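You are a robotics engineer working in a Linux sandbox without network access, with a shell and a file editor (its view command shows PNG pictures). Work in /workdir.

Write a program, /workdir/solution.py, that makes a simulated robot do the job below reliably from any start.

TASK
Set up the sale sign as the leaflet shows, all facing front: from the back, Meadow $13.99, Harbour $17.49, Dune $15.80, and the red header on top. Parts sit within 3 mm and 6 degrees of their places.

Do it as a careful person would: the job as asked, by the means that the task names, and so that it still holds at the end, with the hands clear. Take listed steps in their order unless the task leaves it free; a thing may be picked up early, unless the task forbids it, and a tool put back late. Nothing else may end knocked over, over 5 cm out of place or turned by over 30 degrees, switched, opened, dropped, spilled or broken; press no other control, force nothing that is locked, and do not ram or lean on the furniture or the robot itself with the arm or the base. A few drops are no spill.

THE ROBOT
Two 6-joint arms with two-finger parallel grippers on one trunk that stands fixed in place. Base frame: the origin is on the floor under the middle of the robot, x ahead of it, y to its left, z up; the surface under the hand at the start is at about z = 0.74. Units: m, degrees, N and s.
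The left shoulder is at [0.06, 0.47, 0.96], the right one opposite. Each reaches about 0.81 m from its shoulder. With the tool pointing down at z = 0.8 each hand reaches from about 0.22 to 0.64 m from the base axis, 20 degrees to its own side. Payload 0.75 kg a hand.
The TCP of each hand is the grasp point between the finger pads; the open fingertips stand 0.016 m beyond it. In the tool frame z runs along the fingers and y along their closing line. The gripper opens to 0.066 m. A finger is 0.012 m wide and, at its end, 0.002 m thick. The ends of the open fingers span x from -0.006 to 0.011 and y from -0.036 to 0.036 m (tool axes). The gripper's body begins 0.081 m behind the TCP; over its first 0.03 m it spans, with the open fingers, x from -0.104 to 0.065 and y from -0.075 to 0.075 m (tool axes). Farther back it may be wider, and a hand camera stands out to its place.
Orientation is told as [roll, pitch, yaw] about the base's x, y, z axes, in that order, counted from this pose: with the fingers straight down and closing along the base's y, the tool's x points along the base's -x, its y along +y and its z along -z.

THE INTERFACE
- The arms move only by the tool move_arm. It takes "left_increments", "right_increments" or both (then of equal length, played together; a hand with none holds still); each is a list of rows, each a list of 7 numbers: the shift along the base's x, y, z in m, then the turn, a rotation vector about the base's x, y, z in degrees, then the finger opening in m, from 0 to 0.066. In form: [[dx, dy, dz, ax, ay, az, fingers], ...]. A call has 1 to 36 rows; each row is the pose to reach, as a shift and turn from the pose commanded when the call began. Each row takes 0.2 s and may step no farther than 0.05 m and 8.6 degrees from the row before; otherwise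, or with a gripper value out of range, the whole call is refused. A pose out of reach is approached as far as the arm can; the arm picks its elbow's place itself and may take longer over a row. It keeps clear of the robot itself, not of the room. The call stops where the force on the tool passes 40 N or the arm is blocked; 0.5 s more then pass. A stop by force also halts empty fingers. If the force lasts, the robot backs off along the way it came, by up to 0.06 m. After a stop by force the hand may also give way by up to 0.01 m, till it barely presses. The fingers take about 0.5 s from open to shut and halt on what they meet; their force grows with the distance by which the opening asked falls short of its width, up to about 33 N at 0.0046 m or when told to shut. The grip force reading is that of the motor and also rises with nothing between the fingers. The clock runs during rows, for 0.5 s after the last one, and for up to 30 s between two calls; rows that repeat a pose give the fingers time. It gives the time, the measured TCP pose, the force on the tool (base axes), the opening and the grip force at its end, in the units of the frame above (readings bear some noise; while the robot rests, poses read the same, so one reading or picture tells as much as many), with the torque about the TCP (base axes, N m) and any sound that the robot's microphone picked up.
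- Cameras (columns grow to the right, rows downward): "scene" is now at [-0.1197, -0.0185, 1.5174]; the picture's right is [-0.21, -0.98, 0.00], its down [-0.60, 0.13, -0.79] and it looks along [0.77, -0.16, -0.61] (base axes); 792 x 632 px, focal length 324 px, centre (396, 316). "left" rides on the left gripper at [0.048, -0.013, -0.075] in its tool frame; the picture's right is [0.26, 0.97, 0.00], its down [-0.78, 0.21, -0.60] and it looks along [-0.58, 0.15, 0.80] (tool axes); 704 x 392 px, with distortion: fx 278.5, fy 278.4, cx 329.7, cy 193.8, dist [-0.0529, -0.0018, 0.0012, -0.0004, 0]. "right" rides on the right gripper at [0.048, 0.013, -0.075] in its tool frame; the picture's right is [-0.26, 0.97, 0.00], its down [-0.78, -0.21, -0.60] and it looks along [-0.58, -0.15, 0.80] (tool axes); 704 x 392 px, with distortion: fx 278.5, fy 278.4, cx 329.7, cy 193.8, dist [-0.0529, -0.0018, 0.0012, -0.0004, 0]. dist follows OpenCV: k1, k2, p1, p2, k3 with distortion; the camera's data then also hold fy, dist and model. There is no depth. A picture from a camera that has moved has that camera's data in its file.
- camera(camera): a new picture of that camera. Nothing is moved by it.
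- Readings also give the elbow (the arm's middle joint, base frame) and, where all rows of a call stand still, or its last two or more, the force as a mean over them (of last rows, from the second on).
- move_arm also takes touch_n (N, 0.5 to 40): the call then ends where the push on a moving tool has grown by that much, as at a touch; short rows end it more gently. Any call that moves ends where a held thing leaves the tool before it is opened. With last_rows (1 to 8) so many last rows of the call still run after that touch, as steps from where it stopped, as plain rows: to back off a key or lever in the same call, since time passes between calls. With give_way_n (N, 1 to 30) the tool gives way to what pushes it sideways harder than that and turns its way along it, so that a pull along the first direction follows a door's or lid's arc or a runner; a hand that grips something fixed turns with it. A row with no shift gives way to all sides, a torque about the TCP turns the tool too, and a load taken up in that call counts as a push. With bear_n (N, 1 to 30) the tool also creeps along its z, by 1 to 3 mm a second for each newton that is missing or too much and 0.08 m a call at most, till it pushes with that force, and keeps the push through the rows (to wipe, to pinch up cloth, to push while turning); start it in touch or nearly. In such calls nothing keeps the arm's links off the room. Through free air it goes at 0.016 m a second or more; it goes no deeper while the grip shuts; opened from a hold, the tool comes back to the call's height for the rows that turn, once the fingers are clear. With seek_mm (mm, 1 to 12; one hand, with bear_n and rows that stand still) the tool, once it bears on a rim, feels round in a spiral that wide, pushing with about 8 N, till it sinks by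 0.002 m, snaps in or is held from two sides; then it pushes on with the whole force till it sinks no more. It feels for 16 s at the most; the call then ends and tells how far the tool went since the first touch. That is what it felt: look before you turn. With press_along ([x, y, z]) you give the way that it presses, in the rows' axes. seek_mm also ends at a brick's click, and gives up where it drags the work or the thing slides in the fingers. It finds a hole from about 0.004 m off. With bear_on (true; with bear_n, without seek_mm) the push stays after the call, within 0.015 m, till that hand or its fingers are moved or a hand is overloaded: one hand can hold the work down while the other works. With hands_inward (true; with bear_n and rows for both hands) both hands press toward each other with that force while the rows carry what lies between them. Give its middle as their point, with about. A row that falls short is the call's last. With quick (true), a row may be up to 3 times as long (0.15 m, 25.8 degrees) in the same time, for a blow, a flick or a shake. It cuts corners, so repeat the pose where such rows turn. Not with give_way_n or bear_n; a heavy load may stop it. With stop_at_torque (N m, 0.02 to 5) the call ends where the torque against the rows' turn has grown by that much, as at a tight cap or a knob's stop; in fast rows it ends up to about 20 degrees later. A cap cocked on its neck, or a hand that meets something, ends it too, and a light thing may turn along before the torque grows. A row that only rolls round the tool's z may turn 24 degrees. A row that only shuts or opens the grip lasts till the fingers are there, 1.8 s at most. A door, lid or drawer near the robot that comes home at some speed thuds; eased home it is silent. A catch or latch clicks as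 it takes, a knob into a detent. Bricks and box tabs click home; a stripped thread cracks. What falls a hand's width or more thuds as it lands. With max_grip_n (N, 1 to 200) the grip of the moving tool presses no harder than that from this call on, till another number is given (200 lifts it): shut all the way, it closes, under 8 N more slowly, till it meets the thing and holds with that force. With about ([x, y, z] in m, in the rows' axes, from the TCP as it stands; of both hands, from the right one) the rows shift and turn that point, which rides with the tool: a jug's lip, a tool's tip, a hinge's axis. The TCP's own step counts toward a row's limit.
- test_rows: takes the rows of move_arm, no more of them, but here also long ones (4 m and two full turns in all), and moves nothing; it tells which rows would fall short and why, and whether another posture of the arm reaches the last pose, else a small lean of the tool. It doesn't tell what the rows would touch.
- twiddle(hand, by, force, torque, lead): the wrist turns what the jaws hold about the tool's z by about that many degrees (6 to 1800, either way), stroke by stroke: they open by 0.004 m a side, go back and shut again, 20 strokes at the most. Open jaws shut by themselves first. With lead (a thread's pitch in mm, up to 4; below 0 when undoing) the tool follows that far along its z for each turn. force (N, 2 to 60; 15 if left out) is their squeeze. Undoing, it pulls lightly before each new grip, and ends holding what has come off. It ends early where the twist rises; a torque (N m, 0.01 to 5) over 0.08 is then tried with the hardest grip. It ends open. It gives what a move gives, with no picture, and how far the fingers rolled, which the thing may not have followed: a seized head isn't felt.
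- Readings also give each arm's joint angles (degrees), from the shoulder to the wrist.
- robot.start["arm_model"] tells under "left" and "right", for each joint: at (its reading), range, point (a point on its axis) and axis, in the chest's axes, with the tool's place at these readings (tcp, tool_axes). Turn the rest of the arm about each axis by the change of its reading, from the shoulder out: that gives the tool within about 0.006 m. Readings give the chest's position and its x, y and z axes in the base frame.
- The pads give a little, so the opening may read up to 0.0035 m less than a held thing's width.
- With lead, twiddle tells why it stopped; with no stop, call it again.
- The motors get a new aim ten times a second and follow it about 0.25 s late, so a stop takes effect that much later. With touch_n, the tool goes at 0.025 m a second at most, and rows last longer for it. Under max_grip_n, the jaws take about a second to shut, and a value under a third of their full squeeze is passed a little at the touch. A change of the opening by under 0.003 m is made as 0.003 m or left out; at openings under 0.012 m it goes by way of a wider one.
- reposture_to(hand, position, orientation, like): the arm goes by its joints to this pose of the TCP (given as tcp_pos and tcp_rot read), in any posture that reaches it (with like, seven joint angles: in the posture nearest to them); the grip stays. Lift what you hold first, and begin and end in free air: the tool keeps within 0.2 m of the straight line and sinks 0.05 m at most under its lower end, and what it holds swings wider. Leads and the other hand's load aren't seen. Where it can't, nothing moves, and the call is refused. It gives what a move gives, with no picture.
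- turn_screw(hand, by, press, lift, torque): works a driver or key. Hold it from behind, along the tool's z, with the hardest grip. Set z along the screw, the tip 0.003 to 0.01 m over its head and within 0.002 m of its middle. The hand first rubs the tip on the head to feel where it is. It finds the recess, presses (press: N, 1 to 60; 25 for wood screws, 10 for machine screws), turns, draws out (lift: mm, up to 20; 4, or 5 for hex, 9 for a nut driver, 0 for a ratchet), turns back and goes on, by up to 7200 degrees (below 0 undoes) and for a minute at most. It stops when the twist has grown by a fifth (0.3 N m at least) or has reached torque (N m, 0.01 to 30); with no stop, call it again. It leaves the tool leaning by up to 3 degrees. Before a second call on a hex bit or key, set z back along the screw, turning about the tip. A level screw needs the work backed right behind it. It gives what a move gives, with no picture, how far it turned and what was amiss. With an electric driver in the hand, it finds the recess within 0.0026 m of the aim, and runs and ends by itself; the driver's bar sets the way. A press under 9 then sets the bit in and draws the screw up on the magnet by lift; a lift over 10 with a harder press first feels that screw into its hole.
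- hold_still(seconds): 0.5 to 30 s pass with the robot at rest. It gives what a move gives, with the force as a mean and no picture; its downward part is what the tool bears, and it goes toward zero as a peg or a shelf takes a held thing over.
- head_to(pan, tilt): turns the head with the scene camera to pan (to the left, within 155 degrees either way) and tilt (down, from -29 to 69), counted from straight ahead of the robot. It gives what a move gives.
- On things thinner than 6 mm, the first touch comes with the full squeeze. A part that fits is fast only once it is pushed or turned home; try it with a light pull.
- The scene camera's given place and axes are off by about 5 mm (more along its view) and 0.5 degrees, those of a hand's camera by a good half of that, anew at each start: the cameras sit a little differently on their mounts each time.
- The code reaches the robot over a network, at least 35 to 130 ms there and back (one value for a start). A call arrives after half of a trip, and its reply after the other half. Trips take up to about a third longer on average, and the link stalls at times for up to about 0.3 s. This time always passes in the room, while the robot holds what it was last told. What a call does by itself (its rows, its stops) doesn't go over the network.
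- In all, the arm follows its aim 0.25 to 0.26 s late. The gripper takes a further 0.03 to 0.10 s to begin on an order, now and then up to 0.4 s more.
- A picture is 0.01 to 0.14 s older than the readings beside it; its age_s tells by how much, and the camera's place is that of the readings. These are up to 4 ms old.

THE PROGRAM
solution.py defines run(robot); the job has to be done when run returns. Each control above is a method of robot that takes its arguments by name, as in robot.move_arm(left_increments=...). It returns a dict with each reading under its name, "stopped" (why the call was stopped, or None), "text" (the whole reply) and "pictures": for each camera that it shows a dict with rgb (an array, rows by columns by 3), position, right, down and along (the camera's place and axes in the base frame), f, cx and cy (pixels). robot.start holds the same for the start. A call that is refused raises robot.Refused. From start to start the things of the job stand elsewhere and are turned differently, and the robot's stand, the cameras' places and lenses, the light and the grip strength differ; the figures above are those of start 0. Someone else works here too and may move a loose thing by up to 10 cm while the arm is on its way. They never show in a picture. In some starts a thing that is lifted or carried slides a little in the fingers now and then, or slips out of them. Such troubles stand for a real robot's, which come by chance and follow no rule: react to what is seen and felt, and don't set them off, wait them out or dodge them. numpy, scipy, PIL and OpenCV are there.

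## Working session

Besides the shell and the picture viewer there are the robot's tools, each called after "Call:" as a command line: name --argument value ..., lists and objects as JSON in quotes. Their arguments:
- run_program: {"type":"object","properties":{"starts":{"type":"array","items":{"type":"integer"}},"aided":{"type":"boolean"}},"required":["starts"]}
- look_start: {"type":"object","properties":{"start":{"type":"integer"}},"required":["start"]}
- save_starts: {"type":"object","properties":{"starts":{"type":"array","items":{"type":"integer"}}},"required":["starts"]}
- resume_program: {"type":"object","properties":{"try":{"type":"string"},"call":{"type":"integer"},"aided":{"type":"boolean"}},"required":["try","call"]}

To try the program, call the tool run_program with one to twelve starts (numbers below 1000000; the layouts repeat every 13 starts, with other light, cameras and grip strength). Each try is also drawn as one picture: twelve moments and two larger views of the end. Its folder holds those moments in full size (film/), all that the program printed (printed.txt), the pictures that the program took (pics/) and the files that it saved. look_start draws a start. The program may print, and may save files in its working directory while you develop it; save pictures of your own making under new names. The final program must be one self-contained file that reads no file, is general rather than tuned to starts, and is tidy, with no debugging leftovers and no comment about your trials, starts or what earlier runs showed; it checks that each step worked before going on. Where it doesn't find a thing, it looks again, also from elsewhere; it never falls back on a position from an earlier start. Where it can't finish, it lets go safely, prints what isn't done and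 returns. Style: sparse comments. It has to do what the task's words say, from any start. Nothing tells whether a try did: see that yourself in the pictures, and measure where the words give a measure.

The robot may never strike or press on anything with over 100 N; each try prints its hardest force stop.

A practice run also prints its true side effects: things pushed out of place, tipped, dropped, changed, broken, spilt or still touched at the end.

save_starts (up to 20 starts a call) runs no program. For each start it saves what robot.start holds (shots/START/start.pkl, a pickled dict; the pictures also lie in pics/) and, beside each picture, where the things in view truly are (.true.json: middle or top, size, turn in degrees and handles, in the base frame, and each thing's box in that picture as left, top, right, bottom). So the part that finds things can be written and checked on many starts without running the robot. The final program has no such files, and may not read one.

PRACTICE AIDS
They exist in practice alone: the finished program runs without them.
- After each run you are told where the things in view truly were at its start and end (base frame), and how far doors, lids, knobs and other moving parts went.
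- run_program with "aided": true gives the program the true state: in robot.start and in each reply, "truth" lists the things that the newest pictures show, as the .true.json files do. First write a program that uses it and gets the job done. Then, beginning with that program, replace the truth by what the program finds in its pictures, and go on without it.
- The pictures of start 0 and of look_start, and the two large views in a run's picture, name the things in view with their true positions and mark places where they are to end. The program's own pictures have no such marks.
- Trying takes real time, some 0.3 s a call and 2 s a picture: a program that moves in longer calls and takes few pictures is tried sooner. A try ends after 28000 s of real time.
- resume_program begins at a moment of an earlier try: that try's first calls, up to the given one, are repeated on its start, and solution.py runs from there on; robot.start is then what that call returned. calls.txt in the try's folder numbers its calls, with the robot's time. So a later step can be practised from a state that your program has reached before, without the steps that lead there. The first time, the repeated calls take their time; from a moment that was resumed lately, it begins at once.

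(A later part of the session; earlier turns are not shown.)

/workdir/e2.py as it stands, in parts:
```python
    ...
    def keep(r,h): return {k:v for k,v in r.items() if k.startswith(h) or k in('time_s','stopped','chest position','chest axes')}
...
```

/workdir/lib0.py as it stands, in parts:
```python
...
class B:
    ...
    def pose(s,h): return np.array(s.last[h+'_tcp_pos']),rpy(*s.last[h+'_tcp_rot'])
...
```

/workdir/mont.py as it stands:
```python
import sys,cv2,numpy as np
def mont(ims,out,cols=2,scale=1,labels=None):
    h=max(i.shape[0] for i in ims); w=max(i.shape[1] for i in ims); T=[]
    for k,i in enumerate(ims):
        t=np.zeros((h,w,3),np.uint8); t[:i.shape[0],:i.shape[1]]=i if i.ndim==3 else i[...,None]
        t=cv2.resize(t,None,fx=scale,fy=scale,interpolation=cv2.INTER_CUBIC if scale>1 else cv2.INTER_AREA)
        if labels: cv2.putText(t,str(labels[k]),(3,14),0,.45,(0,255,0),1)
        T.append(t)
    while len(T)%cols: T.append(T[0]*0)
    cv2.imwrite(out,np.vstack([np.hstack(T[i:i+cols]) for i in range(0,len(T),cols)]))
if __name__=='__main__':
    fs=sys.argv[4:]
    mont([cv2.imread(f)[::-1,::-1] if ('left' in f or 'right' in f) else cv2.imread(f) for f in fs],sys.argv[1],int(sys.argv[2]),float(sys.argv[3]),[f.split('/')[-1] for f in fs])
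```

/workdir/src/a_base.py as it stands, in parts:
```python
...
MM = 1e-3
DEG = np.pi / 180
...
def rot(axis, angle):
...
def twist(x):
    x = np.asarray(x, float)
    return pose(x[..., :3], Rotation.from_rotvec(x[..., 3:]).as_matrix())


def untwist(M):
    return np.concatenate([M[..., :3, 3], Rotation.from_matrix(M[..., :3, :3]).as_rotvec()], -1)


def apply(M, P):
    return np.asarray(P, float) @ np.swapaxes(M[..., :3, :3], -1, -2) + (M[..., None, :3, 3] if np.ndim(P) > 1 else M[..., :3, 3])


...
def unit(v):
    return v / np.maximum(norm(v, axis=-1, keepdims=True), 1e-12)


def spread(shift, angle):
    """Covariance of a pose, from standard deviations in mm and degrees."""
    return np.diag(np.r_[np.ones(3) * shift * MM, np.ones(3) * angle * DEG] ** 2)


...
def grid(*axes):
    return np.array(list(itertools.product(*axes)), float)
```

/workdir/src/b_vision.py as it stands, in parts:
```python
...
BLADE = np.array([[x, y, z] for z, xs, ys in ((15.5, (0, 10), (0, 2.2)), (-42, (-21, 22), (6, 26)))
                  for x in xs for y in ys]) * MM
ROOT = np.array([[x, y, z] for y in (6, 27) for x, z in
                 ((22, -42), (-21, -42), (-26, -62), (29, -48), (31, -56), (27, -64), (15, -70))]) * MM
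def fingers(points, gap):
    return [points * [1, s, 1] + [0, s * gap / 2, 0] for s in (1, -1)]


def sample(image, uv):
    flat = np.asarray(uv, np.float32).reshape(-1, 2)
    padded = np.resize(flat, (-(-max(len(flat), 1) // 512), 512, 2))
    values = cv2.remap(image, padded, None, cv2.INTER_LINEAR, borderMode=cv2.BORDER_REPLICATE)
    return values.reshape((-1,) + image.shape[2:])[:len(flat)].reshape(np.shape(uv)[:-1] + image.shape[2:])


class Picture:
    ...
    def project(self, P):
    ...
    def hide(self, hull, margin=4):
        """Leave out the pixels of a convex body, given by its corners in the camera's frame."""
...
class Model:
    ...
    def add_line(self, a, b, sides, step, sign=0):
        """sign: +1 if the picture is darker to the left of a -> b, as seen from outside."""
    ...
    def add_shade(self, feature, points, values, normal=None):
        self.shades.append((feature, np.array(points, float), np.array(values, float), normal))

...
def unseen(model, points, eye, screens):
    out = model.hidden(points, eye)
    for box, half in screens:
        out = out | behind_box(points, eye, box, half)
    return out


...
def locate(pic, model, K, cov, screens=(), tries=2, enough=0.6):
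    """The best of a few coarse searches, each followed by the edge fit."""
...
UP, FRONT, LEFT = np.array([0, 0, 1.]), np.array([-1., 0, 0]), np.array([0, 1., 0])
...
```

```bash
cd /workdir; cut -c1-130 runs/009_start1/printed.txt | head -44;  grep -n -i -E "short|stop|reach" runs/009_start1/calls.txt | head; head -12 runs/009_start1/calls.txt | cut -c1-200; cut -c1-130 runs/009_start0/printed.txt | head -38
```

```text
  t 6.0 [350.4 301.1 914.3] err [ 1.7   0.75 -1.14] [-0.02  0.32 -0.02] F [-5.2, 4.3, 0.1] gap 0.0659 0.0
  t 8.1 [498.1 299.  913.3] err [-0.57 -1.25 -2.14] [-0.06  0.21 -0.15] F [-9.0, 3.6, -0.7] gap 0.0659 0.1
  t 10.4 [497.8 117.5 914.4] err [-0.92 -2.95 -1.04] [ 0.16 -0.16 -0.03] F [-12.9, 9.6, -1.9] gap 0.0659 0.0
  t 12.7 [349.3 100.2 914.7] err [ 0.51 -0.39 -0.74] [ 0.09 -0.04  0.06] F [7.5, -8.2, 0.5] gap 0.0659 0.0
  t 14.9 [357.  -49.2 917.8] err [-0.44 -0.68  2.58] [-0.27 -0.08  0.27] F [-8.5, 15.8, -3.1] gap 0.0659 0.1
  t 17.4 [446.7  -0.3 917.7] err [-0.14 -1.78  2.6 ] [-0.04 -0.31  0.18] F [-9.9, 12.1, -1.9] gap 0.0659 0.1
  t 19.7 [543.6  50.7 915.3] err [-0.72 -1.4   1.03] [0.12 0.06 0.24] F [-12.1, 11.3, -1.2] gap 0.0659 0.0
  t 22.2 [415.1 -29.8 811.9] err [-0.18  2.74 -3.14] [ 0.31  0.16 -0.03] F [-5.0, 8.2, 1.1] gap 0.0659 0.0
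  t 24.7 [399.3 -29.  810.9] err [-1.13 -0.11 -2.52] [0.05 0.08 0.  ] F [-0.3, 0.0, 3.8] gap 0.0659 0.0
  t 28.8 [428.2 177.7 816.4] err [-0.8  0.7  0.9] [0.13 0.18 0.3 ] F [1.0, -1.4, 4.1] gap 0.0659 0.0
  t 31.7 [408.4 176.1 814.2] err [-0.86 -0.49  0.78] [-0.1   0.29  0.05] F [1.6, -1.3, 3.5] gap 0.0659 0.0
  t 34.6 [429.5  24.  816.1] err [-0.5 -1.   0.6] [ 0.2   0.11 -0.2 ] F [1.4, 0.0, 2.8] gap 0.0659 0.1
  t 37.3 [412.   31.5 813.4] err [-1.08  0.51 -0.02] [-0.18 -0.26 -0.09] F [2.5, -2.3, 3.6] gap 0.0659 0.2
  t 40.8 [447.2 267.2 815.1] err [-0.8  0.2 -0.4] [ 0.28  0.04 -0.2 ] F [1.9, -0.8, 4.2] gap 0.0659 0.0
  t 43.5 [427.8 270.  812.9] err [-1.35 -0.62 -0.52] [-0.02 -0.22 -0.29] F [2.4, 0.0, 4.4] gap 0.0659 0.0
  t 46.2 [561.3 145.  812.5] err [-3.09  0.83 -2.92] [ 0.15  0.49 -0.09] F [-7.7, 6.1, 2.3] gap 0.0659 0.0
  t 48.9 [546.6 148.2 814.8] err [-0.76  0.21  1.38] [-0.03 -0.22 -0.05] F [1.5, -2.4, 3.0] gap 0.0659 0.1
  t 51.4 [603.5 255.8 812.5] err [-1.5  1.8 -3. ] [0.15 0.38 0.  ] F [-3.3, 0.9, 1.9] gap 0.0659 0.1
  t 54.1 [585.4 255.9 811.6] err [-0.4  -0.97 -1.82] [-0.   -0.   -0.04] F [2.3, -0.8, 2.6] gap 0.0659 0.1
  t 56.9 [599.5  54.7 808.1] err [-3.54  3.35 -3.77] [0.49 0.68 0.08] F [-9.4, 9.4, 3.6] gap 0.0659 0.1
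  t 59.4 [594.8  52.4 813.9] err [ 0.71 -2.12  0.48] [-0.05 -0.09 -0.  ] F [2.5, -2.7, 3.7] gap 0.0659 0.1
  t 62.1 [655.8 162.2 813.4] err [-0.58  0.67 -0.53] [-0.11 -0.08  0.16] F [0.8, -1.0, 2.8] gap 0.0659 0.1
  t 64.2 [644.6 164.7 813.3] err [ 0.48  1.14 -0.12] [-0.05 -0.09 -0.04] F [2.7, -1.8, 3.5] gap 0.0659 0.0
  t 66.8 [663.  308.1 809.7] err [-1.8   0.71 -5.46] [0.16 0.48 0.12] F [-12.3, 3.3, 1.6] gap 0.0659 0.0
  t 69.2 [647.4 309.3 811.3] err [-1.12  0.28 -2.12] [ 0.21  0.46 -0.05] F [-2.5, 2.0, 3.1] gap 0.0659 0.0
  t 71.9 [654.6  97.7 805.9] err [-2.07  0.8  -5.62] [ 0.13  0.59 -0.03] F [-13.4, 10.8, 3.2] gap 0.0659 0.1
  t 73.6 [623.5  96.2 887. ] err [-1.1 -1.5  1.1] [-0.05  0.31 -0.07] F [13.1, -10.6, -3.3] gap 0.0659 0.0
  t 76.6 [417.4 -28.4 877.2] err [-0.7  -0.3   1.94] [-0.21 -0.21  0.1 ] F [-10.1, 15.5, -1.8] gap 0.0659 0.0
  t 78.3 [466.2 -35.  866.6] err [-0.76  0.66  2.03] [-0.  -0.   0.3] F [-7.7, 8.8, 0.8] gap 0.0659 0.0
  t 80.6 [527.6   3.8 876.5] err [ 0.75 -1.66  2.34] [-0.26 -0.36  0.08] F [-4.1, 2.7, 1.6] gap 0.0659 0.0
  t 85.1 [ 299.5  422.6 1000.3] err [-0.5  2.6  0.3] [ 0.2 -0.1 -0.2] F [7.0, -2.6, 1.3] gap 0.0659 0.1
  t 86.9 [ 347.5 -401.3  914.4] err [-1.16 -1.14 -1.04] [-0.01  0.1  -0.09] F [0.6, -0.8, 4.2] gap 0.0659 0.1
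  t 89.2 [ 497.9 -402.5  914.9] err [-0.75 -2.39 -0.54] [ 0.21 -0.18 -0.  ] F [-9.4, -0.7, -1.1] gap 0.0659 0.0
  t 91.7 [ 496.5 -219.9  914.6] err [-2.19  0.45 -0.84] [-0.15  0.17 -0.11] F [-8.0, -4.1, 0.5] gap 0.0659 0.0
  t 94.0 [ 348.4 -198.9  914.5] err [-0.34  1.59 -0.94] [-0.09 -0.04  0.01] F [8.1, 6.4, -0.6] gap 0.0659 0.1
  t 96.3 [359.5 -50.1 915.3] err [ 0.7   0.52 -0.14] [-0.09  0.18 -0.03] F [-2.9, -4.8, 0.7] gap 0.0659 0.0
  t 98.2 [ 449.4 -101.5  917.4] err [ 0.65 -1.    1.96] [ 0.06  0.13 -0.04] F [-7.9, -6.4, 0.1] gap 0.0659 0.0
  t 100.1 [ 546.5 -150.   915.1] err [-2.21  0.39 -0.34] [ 0.25 -0.14 -0.16] F [-16.1, -10.8, -3.9] gap 0.0659 0.1
  t 104.0 [ 354.8 -384.7  816. ] err [-2.2 -0.7  0.5] [ 0.24  0.15 -0.  ] F [1.2, 0.6, 4.6] gap 0.0659 0.0
  t 106.9 [ 337.9 -386.2  830.1] err [ 0.51 -0.72 16.68] [ 0.24  0.15 -0.45] F [0.6, -0.7, 0.7] gap 0.0659 0.0
  t 109.9 [ 435.4 -342.9  834.4] err [-2.6 -1.9 18.9] [ 0.  0. -0.] F [1.8, 1.3, 3.5] gap 0.0659 0.0
  t 112.8 [ 418.2 -344.3  829.6] err [-0.43 -0.91 16.18] [ 0.25  0.08 -0.25] F [0.5, 1.2, 3.7] gap 0.0659 0.0
  t 118.8 [ 435.2 -339.8  853.8] err [ 0.5  -2.75 18.83] [-0.08  0.11 -0.03] F [1.1, 1.7, 3.9] gap 0.0659 0.0
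  t 123.3 [ 435.1 -342.4  936.8] err [ 1.1 -1.4 16.8] [-0.1 -0.1 -0.2] F [0.3, 0.5, -5.5] gap 0.0659 0.1
1 1.7 s reposture_to
2 3.3 s reposture_to
3 3.4 s camera
4 3.5 s camera
5 3.5 s camera
6 6.0 s move_arm
7 6.0 s camera
8 8.1 s move_arm
9 8.2 s camera
10 10.4 s move_arm
11 10.5 s camera
12 12.7 s move_arm
  t 5.8 [349.8 301.4 913.4] err [ 1.1   1.05 -2.04] [ 0.24  0.14 -0.19] F [-7.0, 3.4, -0.4] gap 0.0659 0.0
  t 7.9 [498.4 302.1 915.7] err [-0.27  1.85  0.26] [ 0.    0.   -0.24] F [-10.4, 3.6, -2.3] gap 0.0659 0.0
  t 10.5 [498.3 120.5 914.8] err [-0.42  0.05 -0.64] [ 0.03 -0.22  0.16] F [-12.7, 11.0, -2.6] gap 0.0659 0.1
  t 13.0 [347.3 101.2 914.6] err [-1.49  0.61 -0.84] [ 0.05 -0.13  0.16] F [6.3, -8.2, -0.7] gap 0.0659 0.0
  t 15.5 [356.6 -48.9 915.2] err [-0.84 -0.38 -0.02] [0.14 0.04 0.03] F [-9.1, 18.6, -3.7] gap 0.0659 0.1
  t 17.8 [447.7   0.5 914.5] err [ 0.86 -0.98 -0.6 ] [-0.17 -0.14 -0.17] F [-11.4, 15.3, -3.0] gap 0.0659 0.0
  t 20.1 [545.7  50.2 915.1] err [ 1.38 -1.9   0.83] [-0.52 -0.34 -0.06] F [5.4, -5.7, 3.4] gap 0.0659 0.1
  t 23.2 [390.6  56.7 815.9] err [-0.4 -0.3  0.4] [-0.22  0.01 -0.2 ] F [2.4, -1.9, 3.4] gap 0.0659 0.1
  t 26.1 [374.8  63.6 813.9] err [0.61 0.52 0.48] [ 0.08 -0.27  0.08] F [1.0, -2.3, 2.8] gap 0.0659 0.1
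  t 31.0 [418.6 231.9 815.2] err [-0.4 -0.1 -0.3] [-0.1   0.17  0.  ] F [-2.0, 0.8, 2.8] gap 0.0659 0.1
  t 33.9 [397.  229.7 813.5] err [-2.27 -1.76  0.08] [-0.01  0.2  -0.2 ] F [1.5, -1.8, 3.8] gap 0.0659 0.1
  t 36.9 [482.5  74.2 812.8] err [-1.5  0.2 -2.7] [0.03 0.22 0.1 ] F [-5.8, 5.5, 1.7] gap 0.0659 0.1
  t 39.6 [463.8  78.8 813.1] err [-2.56 -0.52 -0.32] [-0.14 -0.15 -0.08] F [1.5, -2.4, 3.4] gap 0.0659 0.1
  t 42.7 [543.8  79.9 815. ] err [-0.97  0.49  0.1 ] [-0.11  0.09  0.07] F [3.0, -4.2, 3.5] gap 0.0659 0.2
  t 45.2 [528.9  81.5 813.3] err [-0.69 -0.77 -0.12] [-0.14 -0.17 -0.35] F [2.1, -2.0, 3.9] gap 0.0659 0.1
  t 48.7 [548.3 297.  816.9] err [-0.7  1.   1.4] [-0.1  -0.17  0.2 ] F [4.5, -1.6, 2.9] gap 0.0659 0.0
  t 51.5 [529.1 299.2 813. ] err [-0.61  0.58 -0.42] [ 0.21 -0.18  0.09] F [2.5, 0.0, 3.8] gap 0.0659 0.0
  t 54.0 [552.8 141.3 813.1] err [-1.18  0.95 -2.36] [ 0. -0.  0.] F [-6.6, 5.7, 2.0] gap 0.0659 0.0
  t 56.5 [536.  146.1 813.2] err [-0.57  1.78 -0.22] [ 0.2  -0.01  0.1 ] F [1.8, -1.4, 3.0] gap 0.0659 0.1
  t 59.4 [619.6 296.7 816.3] err [ 0.6 -0.3  0.8] [-0.2 -0.   0.1] F [4.5, -0.4, 3.6] gap 0.0659 0.0
  t 62.1 [600.1 299.8 813. ] err [ 0.5   0.49 -0.42] [0.17 0.26 0.06] F [0.3, 0.0, 2.9] gap 0.0659 0.0
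  t 64.7 [633.3 159.5 810.1] err [-3.12  1.9  -4.27] [ 0.46  0.91 -0.23] F [-16.0, 9.6, 1.6] gap 0.0659 0.1
  t 66.8 [623.5 159.3 815. ] err [ 0.31 -0.4   1.58] [-0.25 -0.09  0.21] F [3.6, -2.6, 3.6] gap 0.0659 0.1
  t 68.9 [634.5  73.4 811.5] err [-0.78  0.47 -1.35] [0.21 0.23 0.06] F [-2.2, 2.2, 2.7] gap 0.0659 0.0
  t 70.8 [624.5  74.3 813.4] err [0.25 0.62 0.26] [-0.23 -0.33  0.01] F [4.4, -2.9, 4.0] gap 0.0659 0.0
  t 73.6 [680.1 146.6 813.1] err [0.06 0.25 1.23] [-0.16 -0.29 -0.03] F [4.2, -3.3, 3.0] gap 0.0659 0.0
  t 75.3 [650.1 145.8 893.1] err [ 0.  -0.8  0. ] [-0.08 -0.2   0.04] F [15.9, -10.0, -1.9] gap 0.0659 0.0
  t 78.5 [418.6 -27.5 874.7] err [ 0.5   0.6  -0.56] [ 0.    0.14 -0.02] F [-12.7, 17.4, -1.8] gap 0.0659 0.0
  t 80.2 [467.4 -34.  863.5] err [ 0.44  1.66 -1.07] [0.22 0.38 0.23] F [-4.4, 5.6, 2.1] gap 0.0659 0.2
  t 82.3 [528.    6.3 874.6] err [1.15 0.84 0.44] [ 0.01 -0.21  0.28] F [-11.2, 9.9, 0.1] gap 0.0659 0.0
  t 86.9 [300.5 419.7 999.6] err [ 0.5 -0.3 -0.4] [ 0.  -0.3  0.2] F [7.2, -2.2, 2.3] gap 0.0659 0.1
  t 88.7 [ 349.2 -399.6  915.4] err [ 0.54  0.56 -0.04] [-0.   -0.   -0.29] F [0.8, -0.3, 4.5] gap 0.0659 0.1
  t 90.8 [ 497.8 -401.1  913.7] err [-0.85 -0.99 -1.74] [ 0.   -0.    0.18] F [-10.8, -1.5, -1.9] gap 0.0659 0.2
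  t 93.3 [ 497.8 -221.7  915.3] err [-0.89 -1.35 -0.14] [-0.15  0.17  0.29] F [-11.3, -7.5, -2.2] gap 0.0659 0.1
  t 95.9 [ 348.2 -201.4  915.9] err [-0.54 -0.91  0.46] [ 0.07 -0.19 -0.08] F [8.8, 6.9, 0.2] gap 0.0659 0.1
  t 98.4 [357.7 -52.1 913.7] err [-1.1  -1.48 -1.74] [ 0.   -0.22 -0.24] F [-7.5, -12.7, -1.5] gap 0.0659 0.1
  t 100.3 [ 446.9 -100.4  914.4] err [-1.85  0.1  -1.04] [-0.04  0.09 -0.05] F [-11.2, -9.7, -1.3] gap 0.0659 0.1
  t 102.2 [ 546.5 -150.8  913.9] err [-2.21 -0.41 -1.54] [-0.06  0.19  0.13] F [-15.6, -10.0, -2.5] gap 0.0659 0.1
```

```bash
cd /workdir; python3 - <<'EOF'
import pickle,cv2
from mont import mont
L=pickle.load(open('runs/009_start1/log.pkl','rb'))
print([(i,l['cam'][0],l['tag'][:12]) for i,l in enumerate(L)])
mont([L[i]['pic']['rgb'][::-1,::-1,::-1] for i in (3,4,5,6,8,9,18,19)],'v/a.png',2)
L=pickle.load(open('runs/009_start0/log.pkl','rb'))
print([(i,l['cam'][0],l['tag'][:12]) for i,l in enumerate(L)])
mont([l['pic']['rgb'][::-1,::-1,::-1] for l in L if l['tag'] in('around','header') or 'dune' in l['tag']]+[L[-9]['pic']['rgb'][::-1,::-1,::-1]],'v/b.png',2)
cv2.imwrite('v/c.png',cv2.resize(L[0]['pic']['rgb'][220:500,180:580,::-1],None,fx=3,fy=3,interpolation=cv2.INTER_CUBIC))
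EOF
```

```text
[(0, 's', 'park'), (1, 'l', 'park'), (2, 'r', 'park'), (3, 'l', 'high'), (4, 'l', 'high'), (5, 'l', 'high'), (6, 'l', 'high'), (7, 'l', 'high'), (8, 'l', 'high'), (9, 'l', 'high'), (10, 'l', 'number seven'), (11, 'l', 'number seven'), (12, 'l', 'number nine '), (13, 'l', 'number nine '), (14, 'l', 'number nine '), (15, 'l', 'number nine '), (16, 'l', 'number one c'), (17, 'l', 'number one c'), (18, 'l', 'number four '), (19, 'l', 'number four '), (20, 'l', 'number three'), (21, 'l', 'number three'), (22, 'l', 'number eight'), (23, 'l', 'number eight'), (24, 'l', 'number one c'), (25, 'l', 'number one c'), (26, 'l', 'number nine '), (27, 'l', 'number nine '), (28, 'l', 'number five '), (29, 'l', 'stand'), (30, 'l', 'stand'), (31, 'l', 'stand'), (32, 'r', 'high'), (33, 'r', 'high'), (34, 'r', 'high'), (35, 'r', 'high'), (36, 'r', 'high'), (37, 'r', 'high'), (38, 'r', 'high'), (39, 'r', 'number one c'), (40, 'r', 'number one c'), (41, 'r', 'dune style b'), (42, 'r', 'dune style b'), (43, 'r', 'around'), (44, 'r', 'around'), (45, 'r', 'number zero '), (46, 'r', 'number zero '), (47, 'r', 'harbour styl'), (48, 'r', 'harbour styl'), (49, 'r', 'meadow style'), (50, 'r', 'meadow style'), (51, 'r', 'stand'), (52, 'r', 'stand'), (53, 'r', 'stand'), (54, 'r', 'stand'), (55, 'r', 'header'), (56, 'r', 'header'), (57, 'r', 'header')]
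[(0, 's', 'park'), (1, 'l', 'park'), (2, 'r', 'park'), (3, 'l', 'high'), (4, 'l', 'high'), (5, 'l', 'high'), (6, 'l', 'high'), (7, 'l', 'high'), (8, 'l', 'high'), (9, 'l', 'high'), (10, 'l', 'number nine '), (11, 'l', 'number nine '), (12, 'l', 'number one c'), (13, 'l', 'number one c'), (14, 'l', 'number nine '), (15, 'l', 'number nine '), (16, 'l', 'number seven'), (17, 'l', 'number seven'), (18, 'l', 'number nine '), (19, 'l', 'number nine '), (20, 'l', 'number one c'), (21, 'l', 'number one c'), (22, 'l', 'number three'), (23, 'l', 'number three'), (24, 'l', 'number four '), (25, 'l', 'number four '), (26, 'l', 'number eight'), (27, 'l', 'number eight'), (28, 'l', 'number five '), (29, 'l', 'stand'), (30, 'l', 'stand'), (31, 'l', 'stand'), (32, 'r', 'high'), (33, 'r', 'high'), (34, 'r', 'high'), (35, 'r', 'high'), (36, 'r', 'high'), (37, 'r', 'high'), (38, 'r', 'high'), (39, 'r', 'dune style b'), (40, 'r', 'dune style b'), (41, 'r', 'around'), (42, 'r', 'around'), (43, 'r', 'number one c'), (44, 'r', 'number one c'), (45, 'r', 'number zero '), (46, 'r', 'number zero '), (47, 'r', 'harbour styl'), (48, 'r', 'harbour styl'), (49, 'r', 'meadow style'), (50, 'r', 'meadow style'), (51, 'r', 'stand'), (52, 'r', 'stand'), (53, 'r', 'stand'), (54, 'r', 'stand'), (55, 'r', 'header'), (56, 'r', 'header'), (57, 'r', 'header')]
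```

View /workdir/v/a.png

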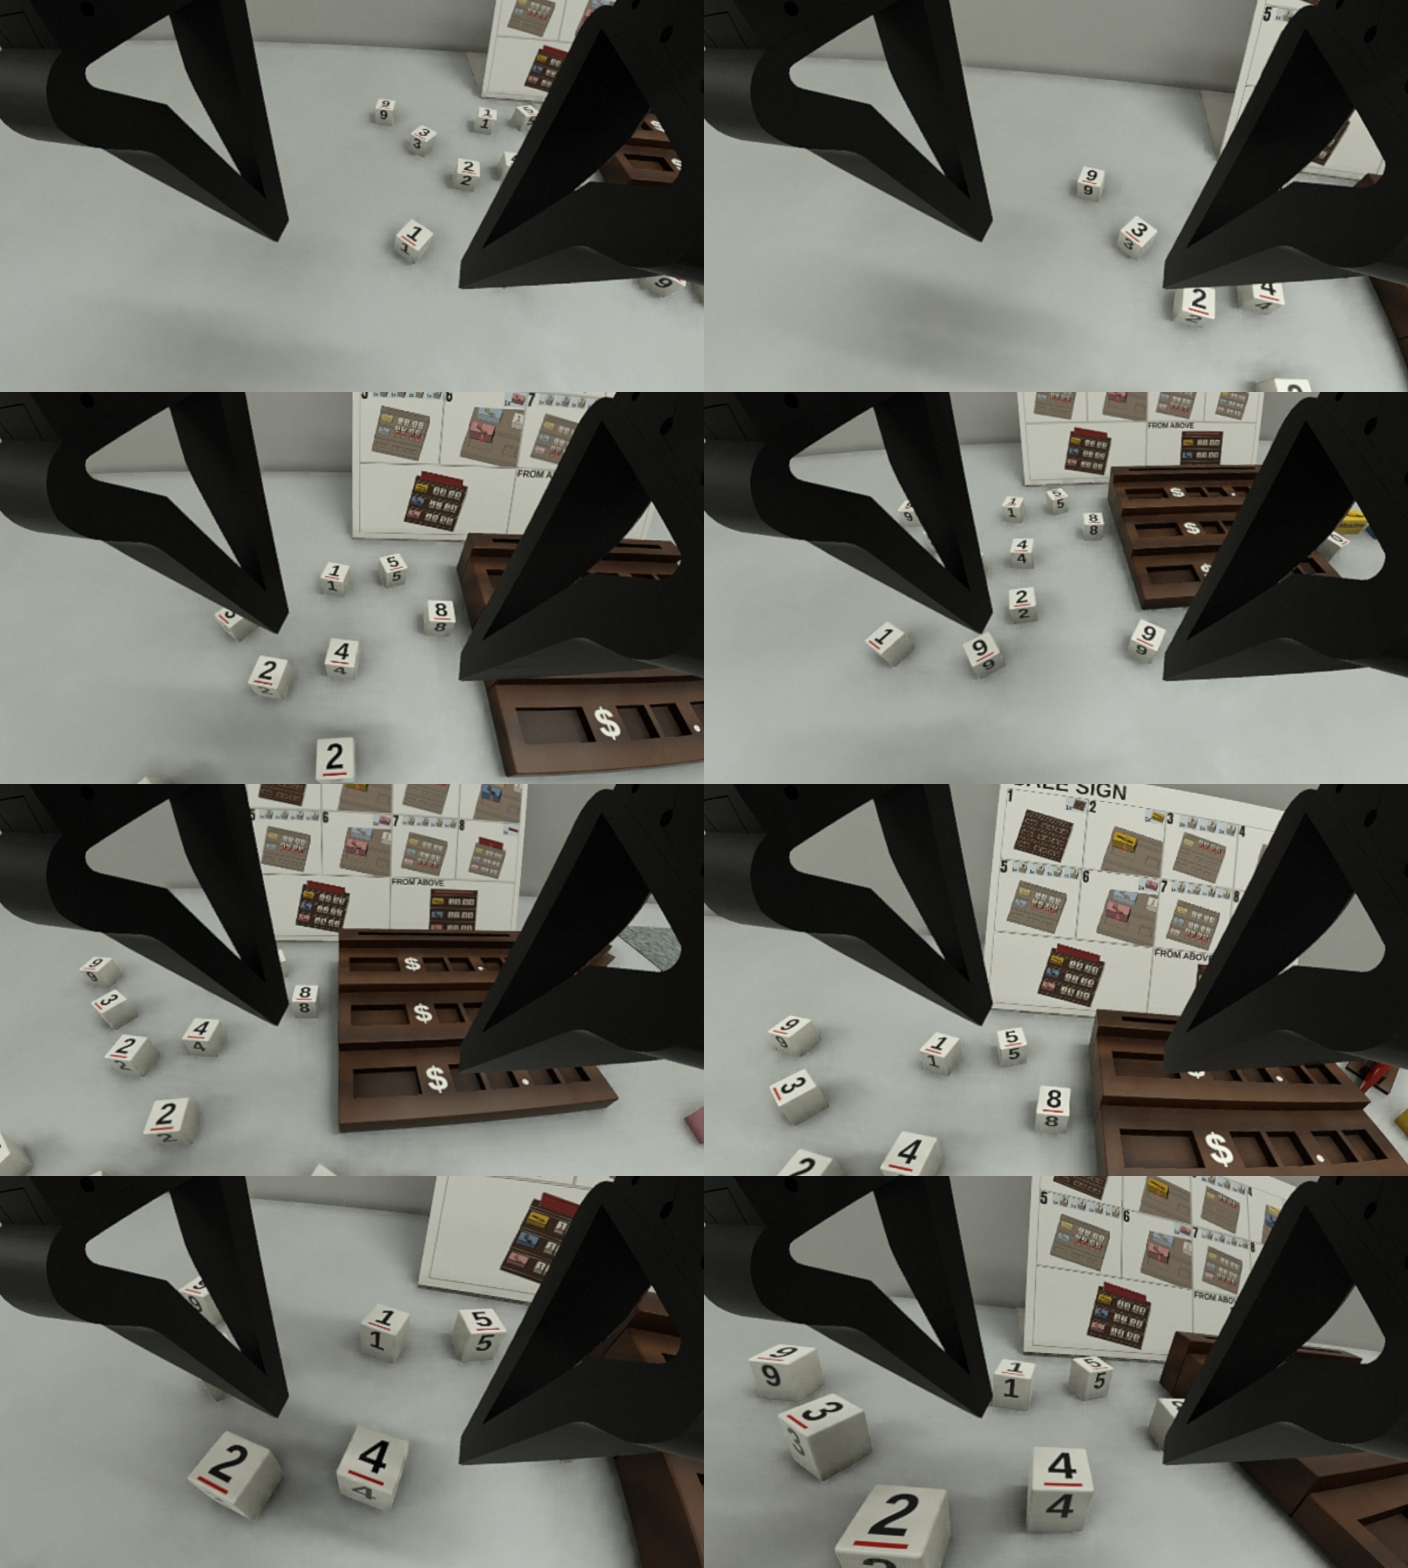

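View /workdir/v/b.png

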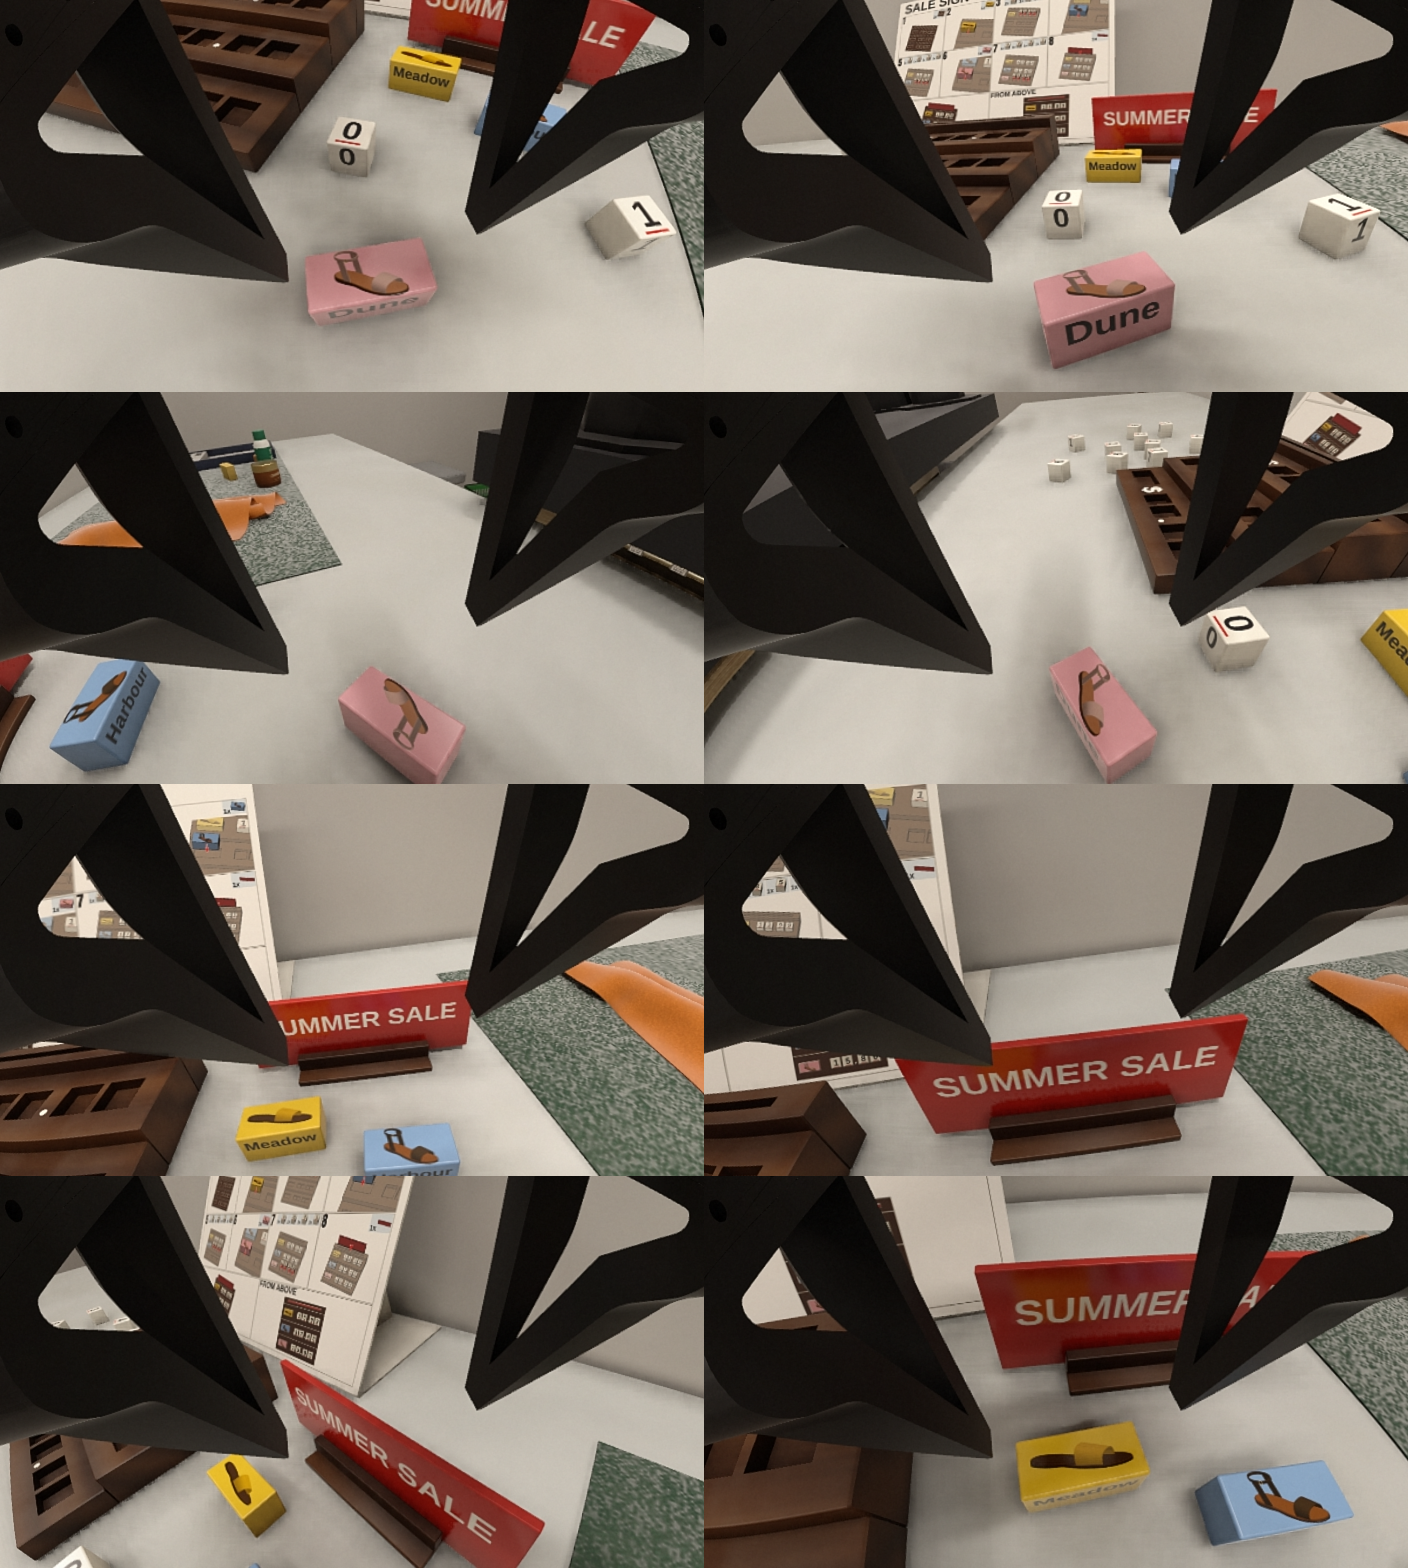

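View /workdir/v/c.png

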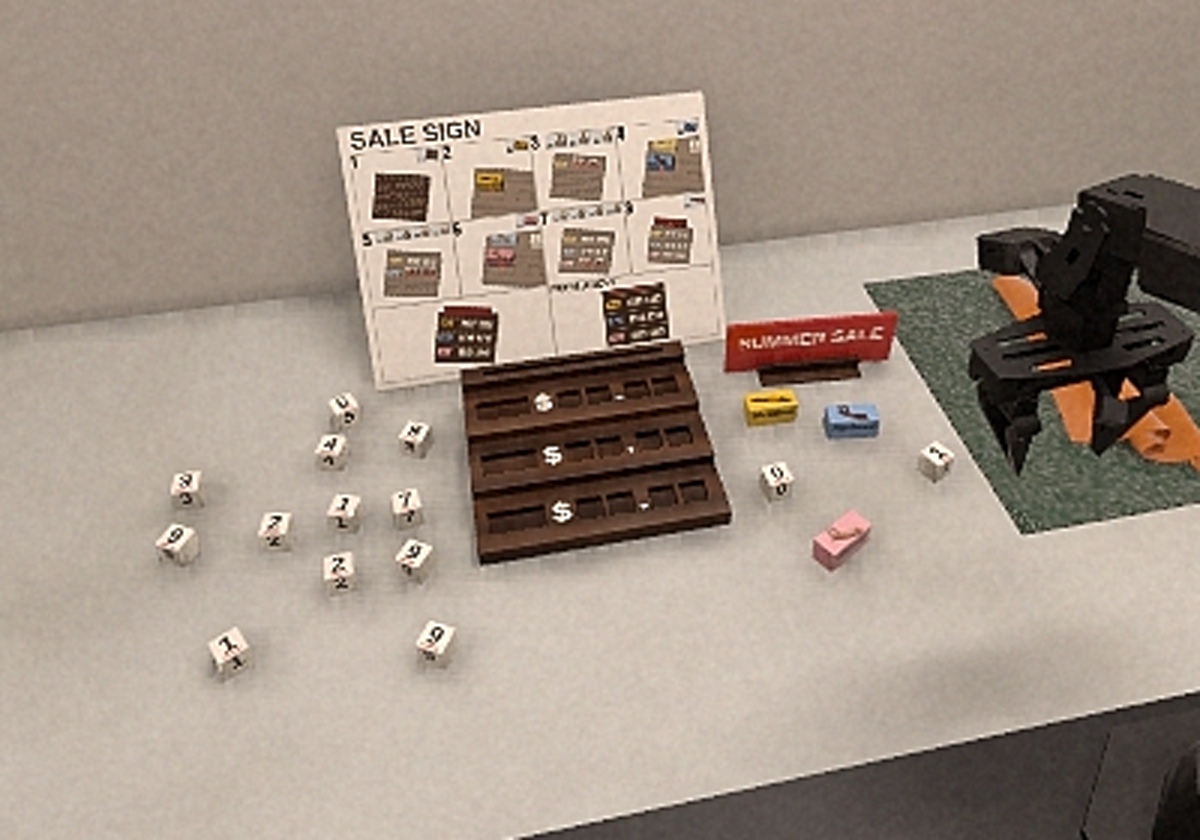

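```bash
cd /workdir; cat > boot.py <<'EOF'
from core import *
import pickle,time
from lib0 import rpy
from mont import mont
np.set_printoptions(precision=2,suppress=True,linewidth=200)
X,mm,_=pickle.load(open('fing.pkl','rb'))
NUM=dict(zip('zero one two three four five six seven eight nine'.split(),'0123456789'))
def kind(n):
    w=n.split(); return NUM[w[1]] if w[0]=='number' else ('header' if w[0]=='sale' else w[0])
def mount(s,h): return X[h]@twist(mm[2*s+(h=='right')])
def load(run,s):
    out=[]
    for l in pickle.load(open(f'runs/{run}_start{s}/log.pkl','rb')):
        h=l['cam']
        if h=='scene': continue
        pic=Picture(l['pic']); pic.tool=pic.told@inv(X[h]); pic.mount=mount(s,h); pic.cam=pic.tool@pic.mount; pic.h=h; pic.s=s; pic.tag=l['tag']; pic.read=l['read']
        for V in (BLADE,ROOT):
            for F in fingers(V,l['read'][h+'_finger_gap']): pic.hide(apply(inv(pic.mount),F))
        pic.things=[(kind(t['name']),pose(t['centre'],rot(2,(t['yaw']+90)*DEG))) for t in l['truth']]; pic.names=[t['name'] for t in l['truth']]
        out.append(pic)
    return out
def draw(pic,model,K,screens=(),im=None,col=(0,255,0)):
    if im is None: im=(255*(np.clip(pic.rgb[...,::-1],0,255)/255)**.7).astype('u1').copy()
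    eye=inv(K)[:3,3]; uv=pic.project(apply(K,model.edge)); facing=np.einsum("nkj,nj->nk", model.sides, unit(eye - model.edge)).max(1)
    for u in uv[~unseen(model,model.edge,eye,screens)&(sample(pic.free,uv)>.9)&(facing>.1)]: im[int(u[1]+.5),int(u[0]+.5)]=col
    return im
def face(pic,K,half,which,res=.25,pad=3):
    hx,hy,hz=half/MM
    if which=='top': a,b=np.meshgrid(np.arange(hy+pad,-hy-pad-.01,-res),np.arange(hx+pad,-hx-pad-.01,-res)); P=np.dstack([b,a,a*0+hz])
    else: a,b=np.meshgrid(np.arange(hy+pad,-hy-pad-.01,-res),np.arange(hz+pad,-hz-pad-.01,-res)); P=np.dstack([a*0-hx,a,b])
    return sample(pic.rgb,pic.project(apply(K,P.reshape(-1,3)*MM))).reshape(P.shape)
class Box(Model):
    coarsest=4
    def __init__(s,half,colour=None):
        super().__init__(); s.half=half; r=half-.3*MM; E=np.eye(3)
        for k in range(3):
            i,j=(k+1)%3,(k+2)%3
            for a in(1,-1):
                for b in(1,-1):
                    c=a*E[i]*r[i]+b*E[j]*r[j]; s.add_line(c-E[k]*r[k],c+E[k]*r[k],(a*E[i],b*E[j]),2*MM)
        g=grid(np.arange(-11,11.1,2),np.arange(-11,11.1,2),[14])
        if colour is None:
            v=np.where((np.abs(g[:,0]+9.2)<1.3)&(np.abs(g[:,1])<8),.3,np.where((np.abs(g[:,0]-1.5)<8)&(np.abs(g[:,1])<5.5),.45,1)); s.add_shade('light',g*MM,v,UP)
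        else:
            g=grid(np.arange(-19,19.1,2),np.arange(-34,34.1,2),[14]); keep=(g[:,0]>-13)&((np.abs(g[:,0])>9)|(np.abs(g[:,1])>23)); g=g[keep]
            f=grid([-13],np.arange(-34,34.1,2),[-18,-16,-12,-10,10,12])
            s.add_shade(colour,np.r_[g,f]*MM,np.r_[(np.abs(g[:,0])<13)&(np.abs(g[:,1])<28),(np.abs(f[:,1])<28)&(f[:,2]>-14)])
if __name__=='__main__':
    ims=[]; labs=[]; keep=[]
    for s in (0,1):
        for pic in load('009',s):
            c=[(norm(M[:2,3]-pic.tool[:2,3]),i) for i,n in enumerate(pic.names) for M in [pic.things[i][1]] if n==pic.tag]
            if not c: continue
            k,M=pic.things[min(c)[1]]; half=np.array([13,13 if k.isdigit() else 28,14])*MM; m=Box(half,None if k.isdigit() else k)
            K=inv(pic.cam)@M; fit=locate(pic,m,K,spread(5,3),tries=4,enough=.8); keep.append((pic,k,M,fit.K,fit.support))
            print(s,pic.h,k,'%.2f'%fit.support,untwist(inv(pic.tool)@M@inv(fit.K)@inv(pic.mount))*np.r_[[1e3]*3,[1/DEG]*3])
            if k.isdigit(): ims.append(np.vstack([face(pic,fit.K,half,'top'),face(pic,fit.K,half,'front')])[...,::-1].astype('u1')); labs.append('%.2f'%fit.support)
    mont(ims,'v/a.png',11,1,labs)
    for p in keep: p[0].maps={}
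    pickle.dump(keep,open('boot.pkl','wb'))
EOF
python3 boot.py
```

```text
0 left 9 0.91 [-2.75  1.7   0.23  0.46  1.25  1.02]
0 left 9 0.88 [-1.15  5.08  1.09 -0.08  1.39 -0.03]
0 left 1 0.94 [-3.42 -0.52  0.48 -0.08  1.61  1.09]
0 left 1 0.84 [-3.79  4.41  2.44 -0.73  0.44  0.36]
0 left 9 0.90 [-2.52  1.32  0.99  0.54  1.45  1.24]
0 left 9 0.88 [-1.28  5.03  0.72  0.79  1.3   0.11]
0 left 7 0.80 [-4.49  0.94  3.68 -0.37  3.19  1.93]
0 left 7 0.86 [-1.7   4.42  2.64  0.14  1.26  0.23]
0 left 9 0.91 [-3.05  0.19  0.11  1.1   0.84  1.07]
0 left 9 0.91 [-3.35  3.49  1.19  0.64  1.94  0.86]
0 left 1 0.85 [-2.69  1.31  0.67  1.01  1.81  1.54]
0 left 1 0.83 [-0.89  4.25  0.37  0.86  0.85 -0.04]
0 left 3 0.94 [-3.39 -0.6   0.5   0.42  1.43  0.9 ]
0 left 3 0.73 [-3.47  1.93 -0.11 -0.75  2.59 -0.53]
0 left 4 0.90 [-3.46  1.22  2.46  0.14  2.61  1.13]
0 left 4 0.79 [-2.03  3.51  2.36  1.2   0.52  0.29]
0 left 8 0.93 [-1.58  3.29  1.86  0.72  1.95  0.25]
0 left 8 0.90 [-1.75  2.53  1.38  0.05  1.44 -0.39]
0 left 5 0.86 [-1.13  4.05  3.01 -0.18  1.28  0.36]
0 right dune 0.88 [-0.69 -1.37  0.02  0.63  1.27 -3.84]
0 right dune 0.92 [-0.41  0.51  2.12 -2.    1.65 -4.69]
0 right 1 0.93 [-2.17  0.19  0.02 -0.02  2.27 -3.19]
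0 right 1 0.83 [-1.53  4.49  1.81  0.11  2.36 -3.95]
0 right 0 0.93 [-2.49 -0.85  0.66  1.97  1.55 -4.1 ]
0 right 0 0.74 [-1.01  3.48  3.28  0.49  2.09 -4.05]
0 right harbour 0.83 [-0.18 -0.49 -0.63  1.43  0.04 -2.99]
0 right harbour 0.98 [-0.81  4.43  2.21  0.64  2.01 -3.8 ]
0 right meadow 0.96 [-1.07 -1.56 -0.54  1.64 -0.07 -2.55]
0 right meadow 0.95 [-1.26  2.41  3.02  0.39  1.8  -3.63]
1 left 7 0.86 [-2.11  1.2   1.49 -0.74  1.87 -4.66]
1 left 7 0.91 [-0.91  1.52 -0.07 -0.28  0.93 -5.45]
1 left 9 0.92 [-0.37  1.46 -0.77 -0.21  0.52 -5.14]
1 left 9 0.88 [-2.12  1.88  0.05 -0.44 -0.73 -5.88]
1 left 9 0.84 [ 0.98 -0.18 -0.46 -0.66  0.68 -6.26]
1 left 9 0.93 [-0.98  0.09  1.12  0.34  2.06 -6.16]
1 left 1 0.90 [-0.49 -0.92  0.43  0.35  1.09 -4.63]
1 left 1 0.92 [-1.04 -1.43  1.42  0.27  1.97 -4.77]
1 left 4 0.73 [-1.73  1.48  2.01  0.41  2.25 -4.45]
1 left 4 0.79 [ 0.04  0.6   2.17  0.72  0.45 -6.25]
1 left 3 0.88 [-0.55 -1.11  0.68  0.05  1.45 -4.86]
1 left 3 0.86 [-0.74 -0.85  1.08  0.05  2.11 -5.38]
1 left 8 0.92 [-0.99  0.6  -0.54 -2.02  1.59 -6.2 ]
1 left 8 0.88 [ 0.7   0.55  1.59 -0.1   0.39 -6.31]
1 left 1 0.81 [-0.16 -0.64  0.69 -1.09  2.43 -5.82]
1 left 1 0.90 [ 0.28 -1.04  1.83 -0.11  0.88 -5.97]
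1 left 9 0.80 [-1.12  0.88  4.02  1.    2.53 -4.52]
1 left 9 0.95 [-0.85 -1.26  1.63  0.04  2.5  -5.35]
1 left 5 0.90 [ 0.01  0.71  0.92 -1.07  0.77 -6.04]
1 right 1 0.88 [-4.73  2.76  1.13  2.   -2.32 -5.35]
1 right 1 0.85 [-1.06 18.59 -2.09 -2.55  0.52 -5.4 ]
1 right dune 0.86 [-3.25  4.57 -0.4   3.81 -3.43 -3.7 ]
1 right dune 0.95 [-5.26 18.05 -0.59 -1.18 -0.18 -5.58]
1 right 0 0.86 [-6.4   5.33  2.24  7.05 -0.75 -2.64]
1 right 0 0.88 [-5.37 17.34  0.66  1.56 -0.62 -5.83]
1 right harbour 0.89 [-0.49  2.41 -1.83  4.34 -4.09 -2.24]
1 right harbour 0.96 [-4.2  16.32 -1.9   1.   -0.61 -5.35]
1 right meadow 0.98 [-4.71  3.75  0.98  5.25 -1.77 -1.51]
1 right meadow 0.95 [-4.85 15.77 -0.88  1.05 -0.5  -5.35]
```

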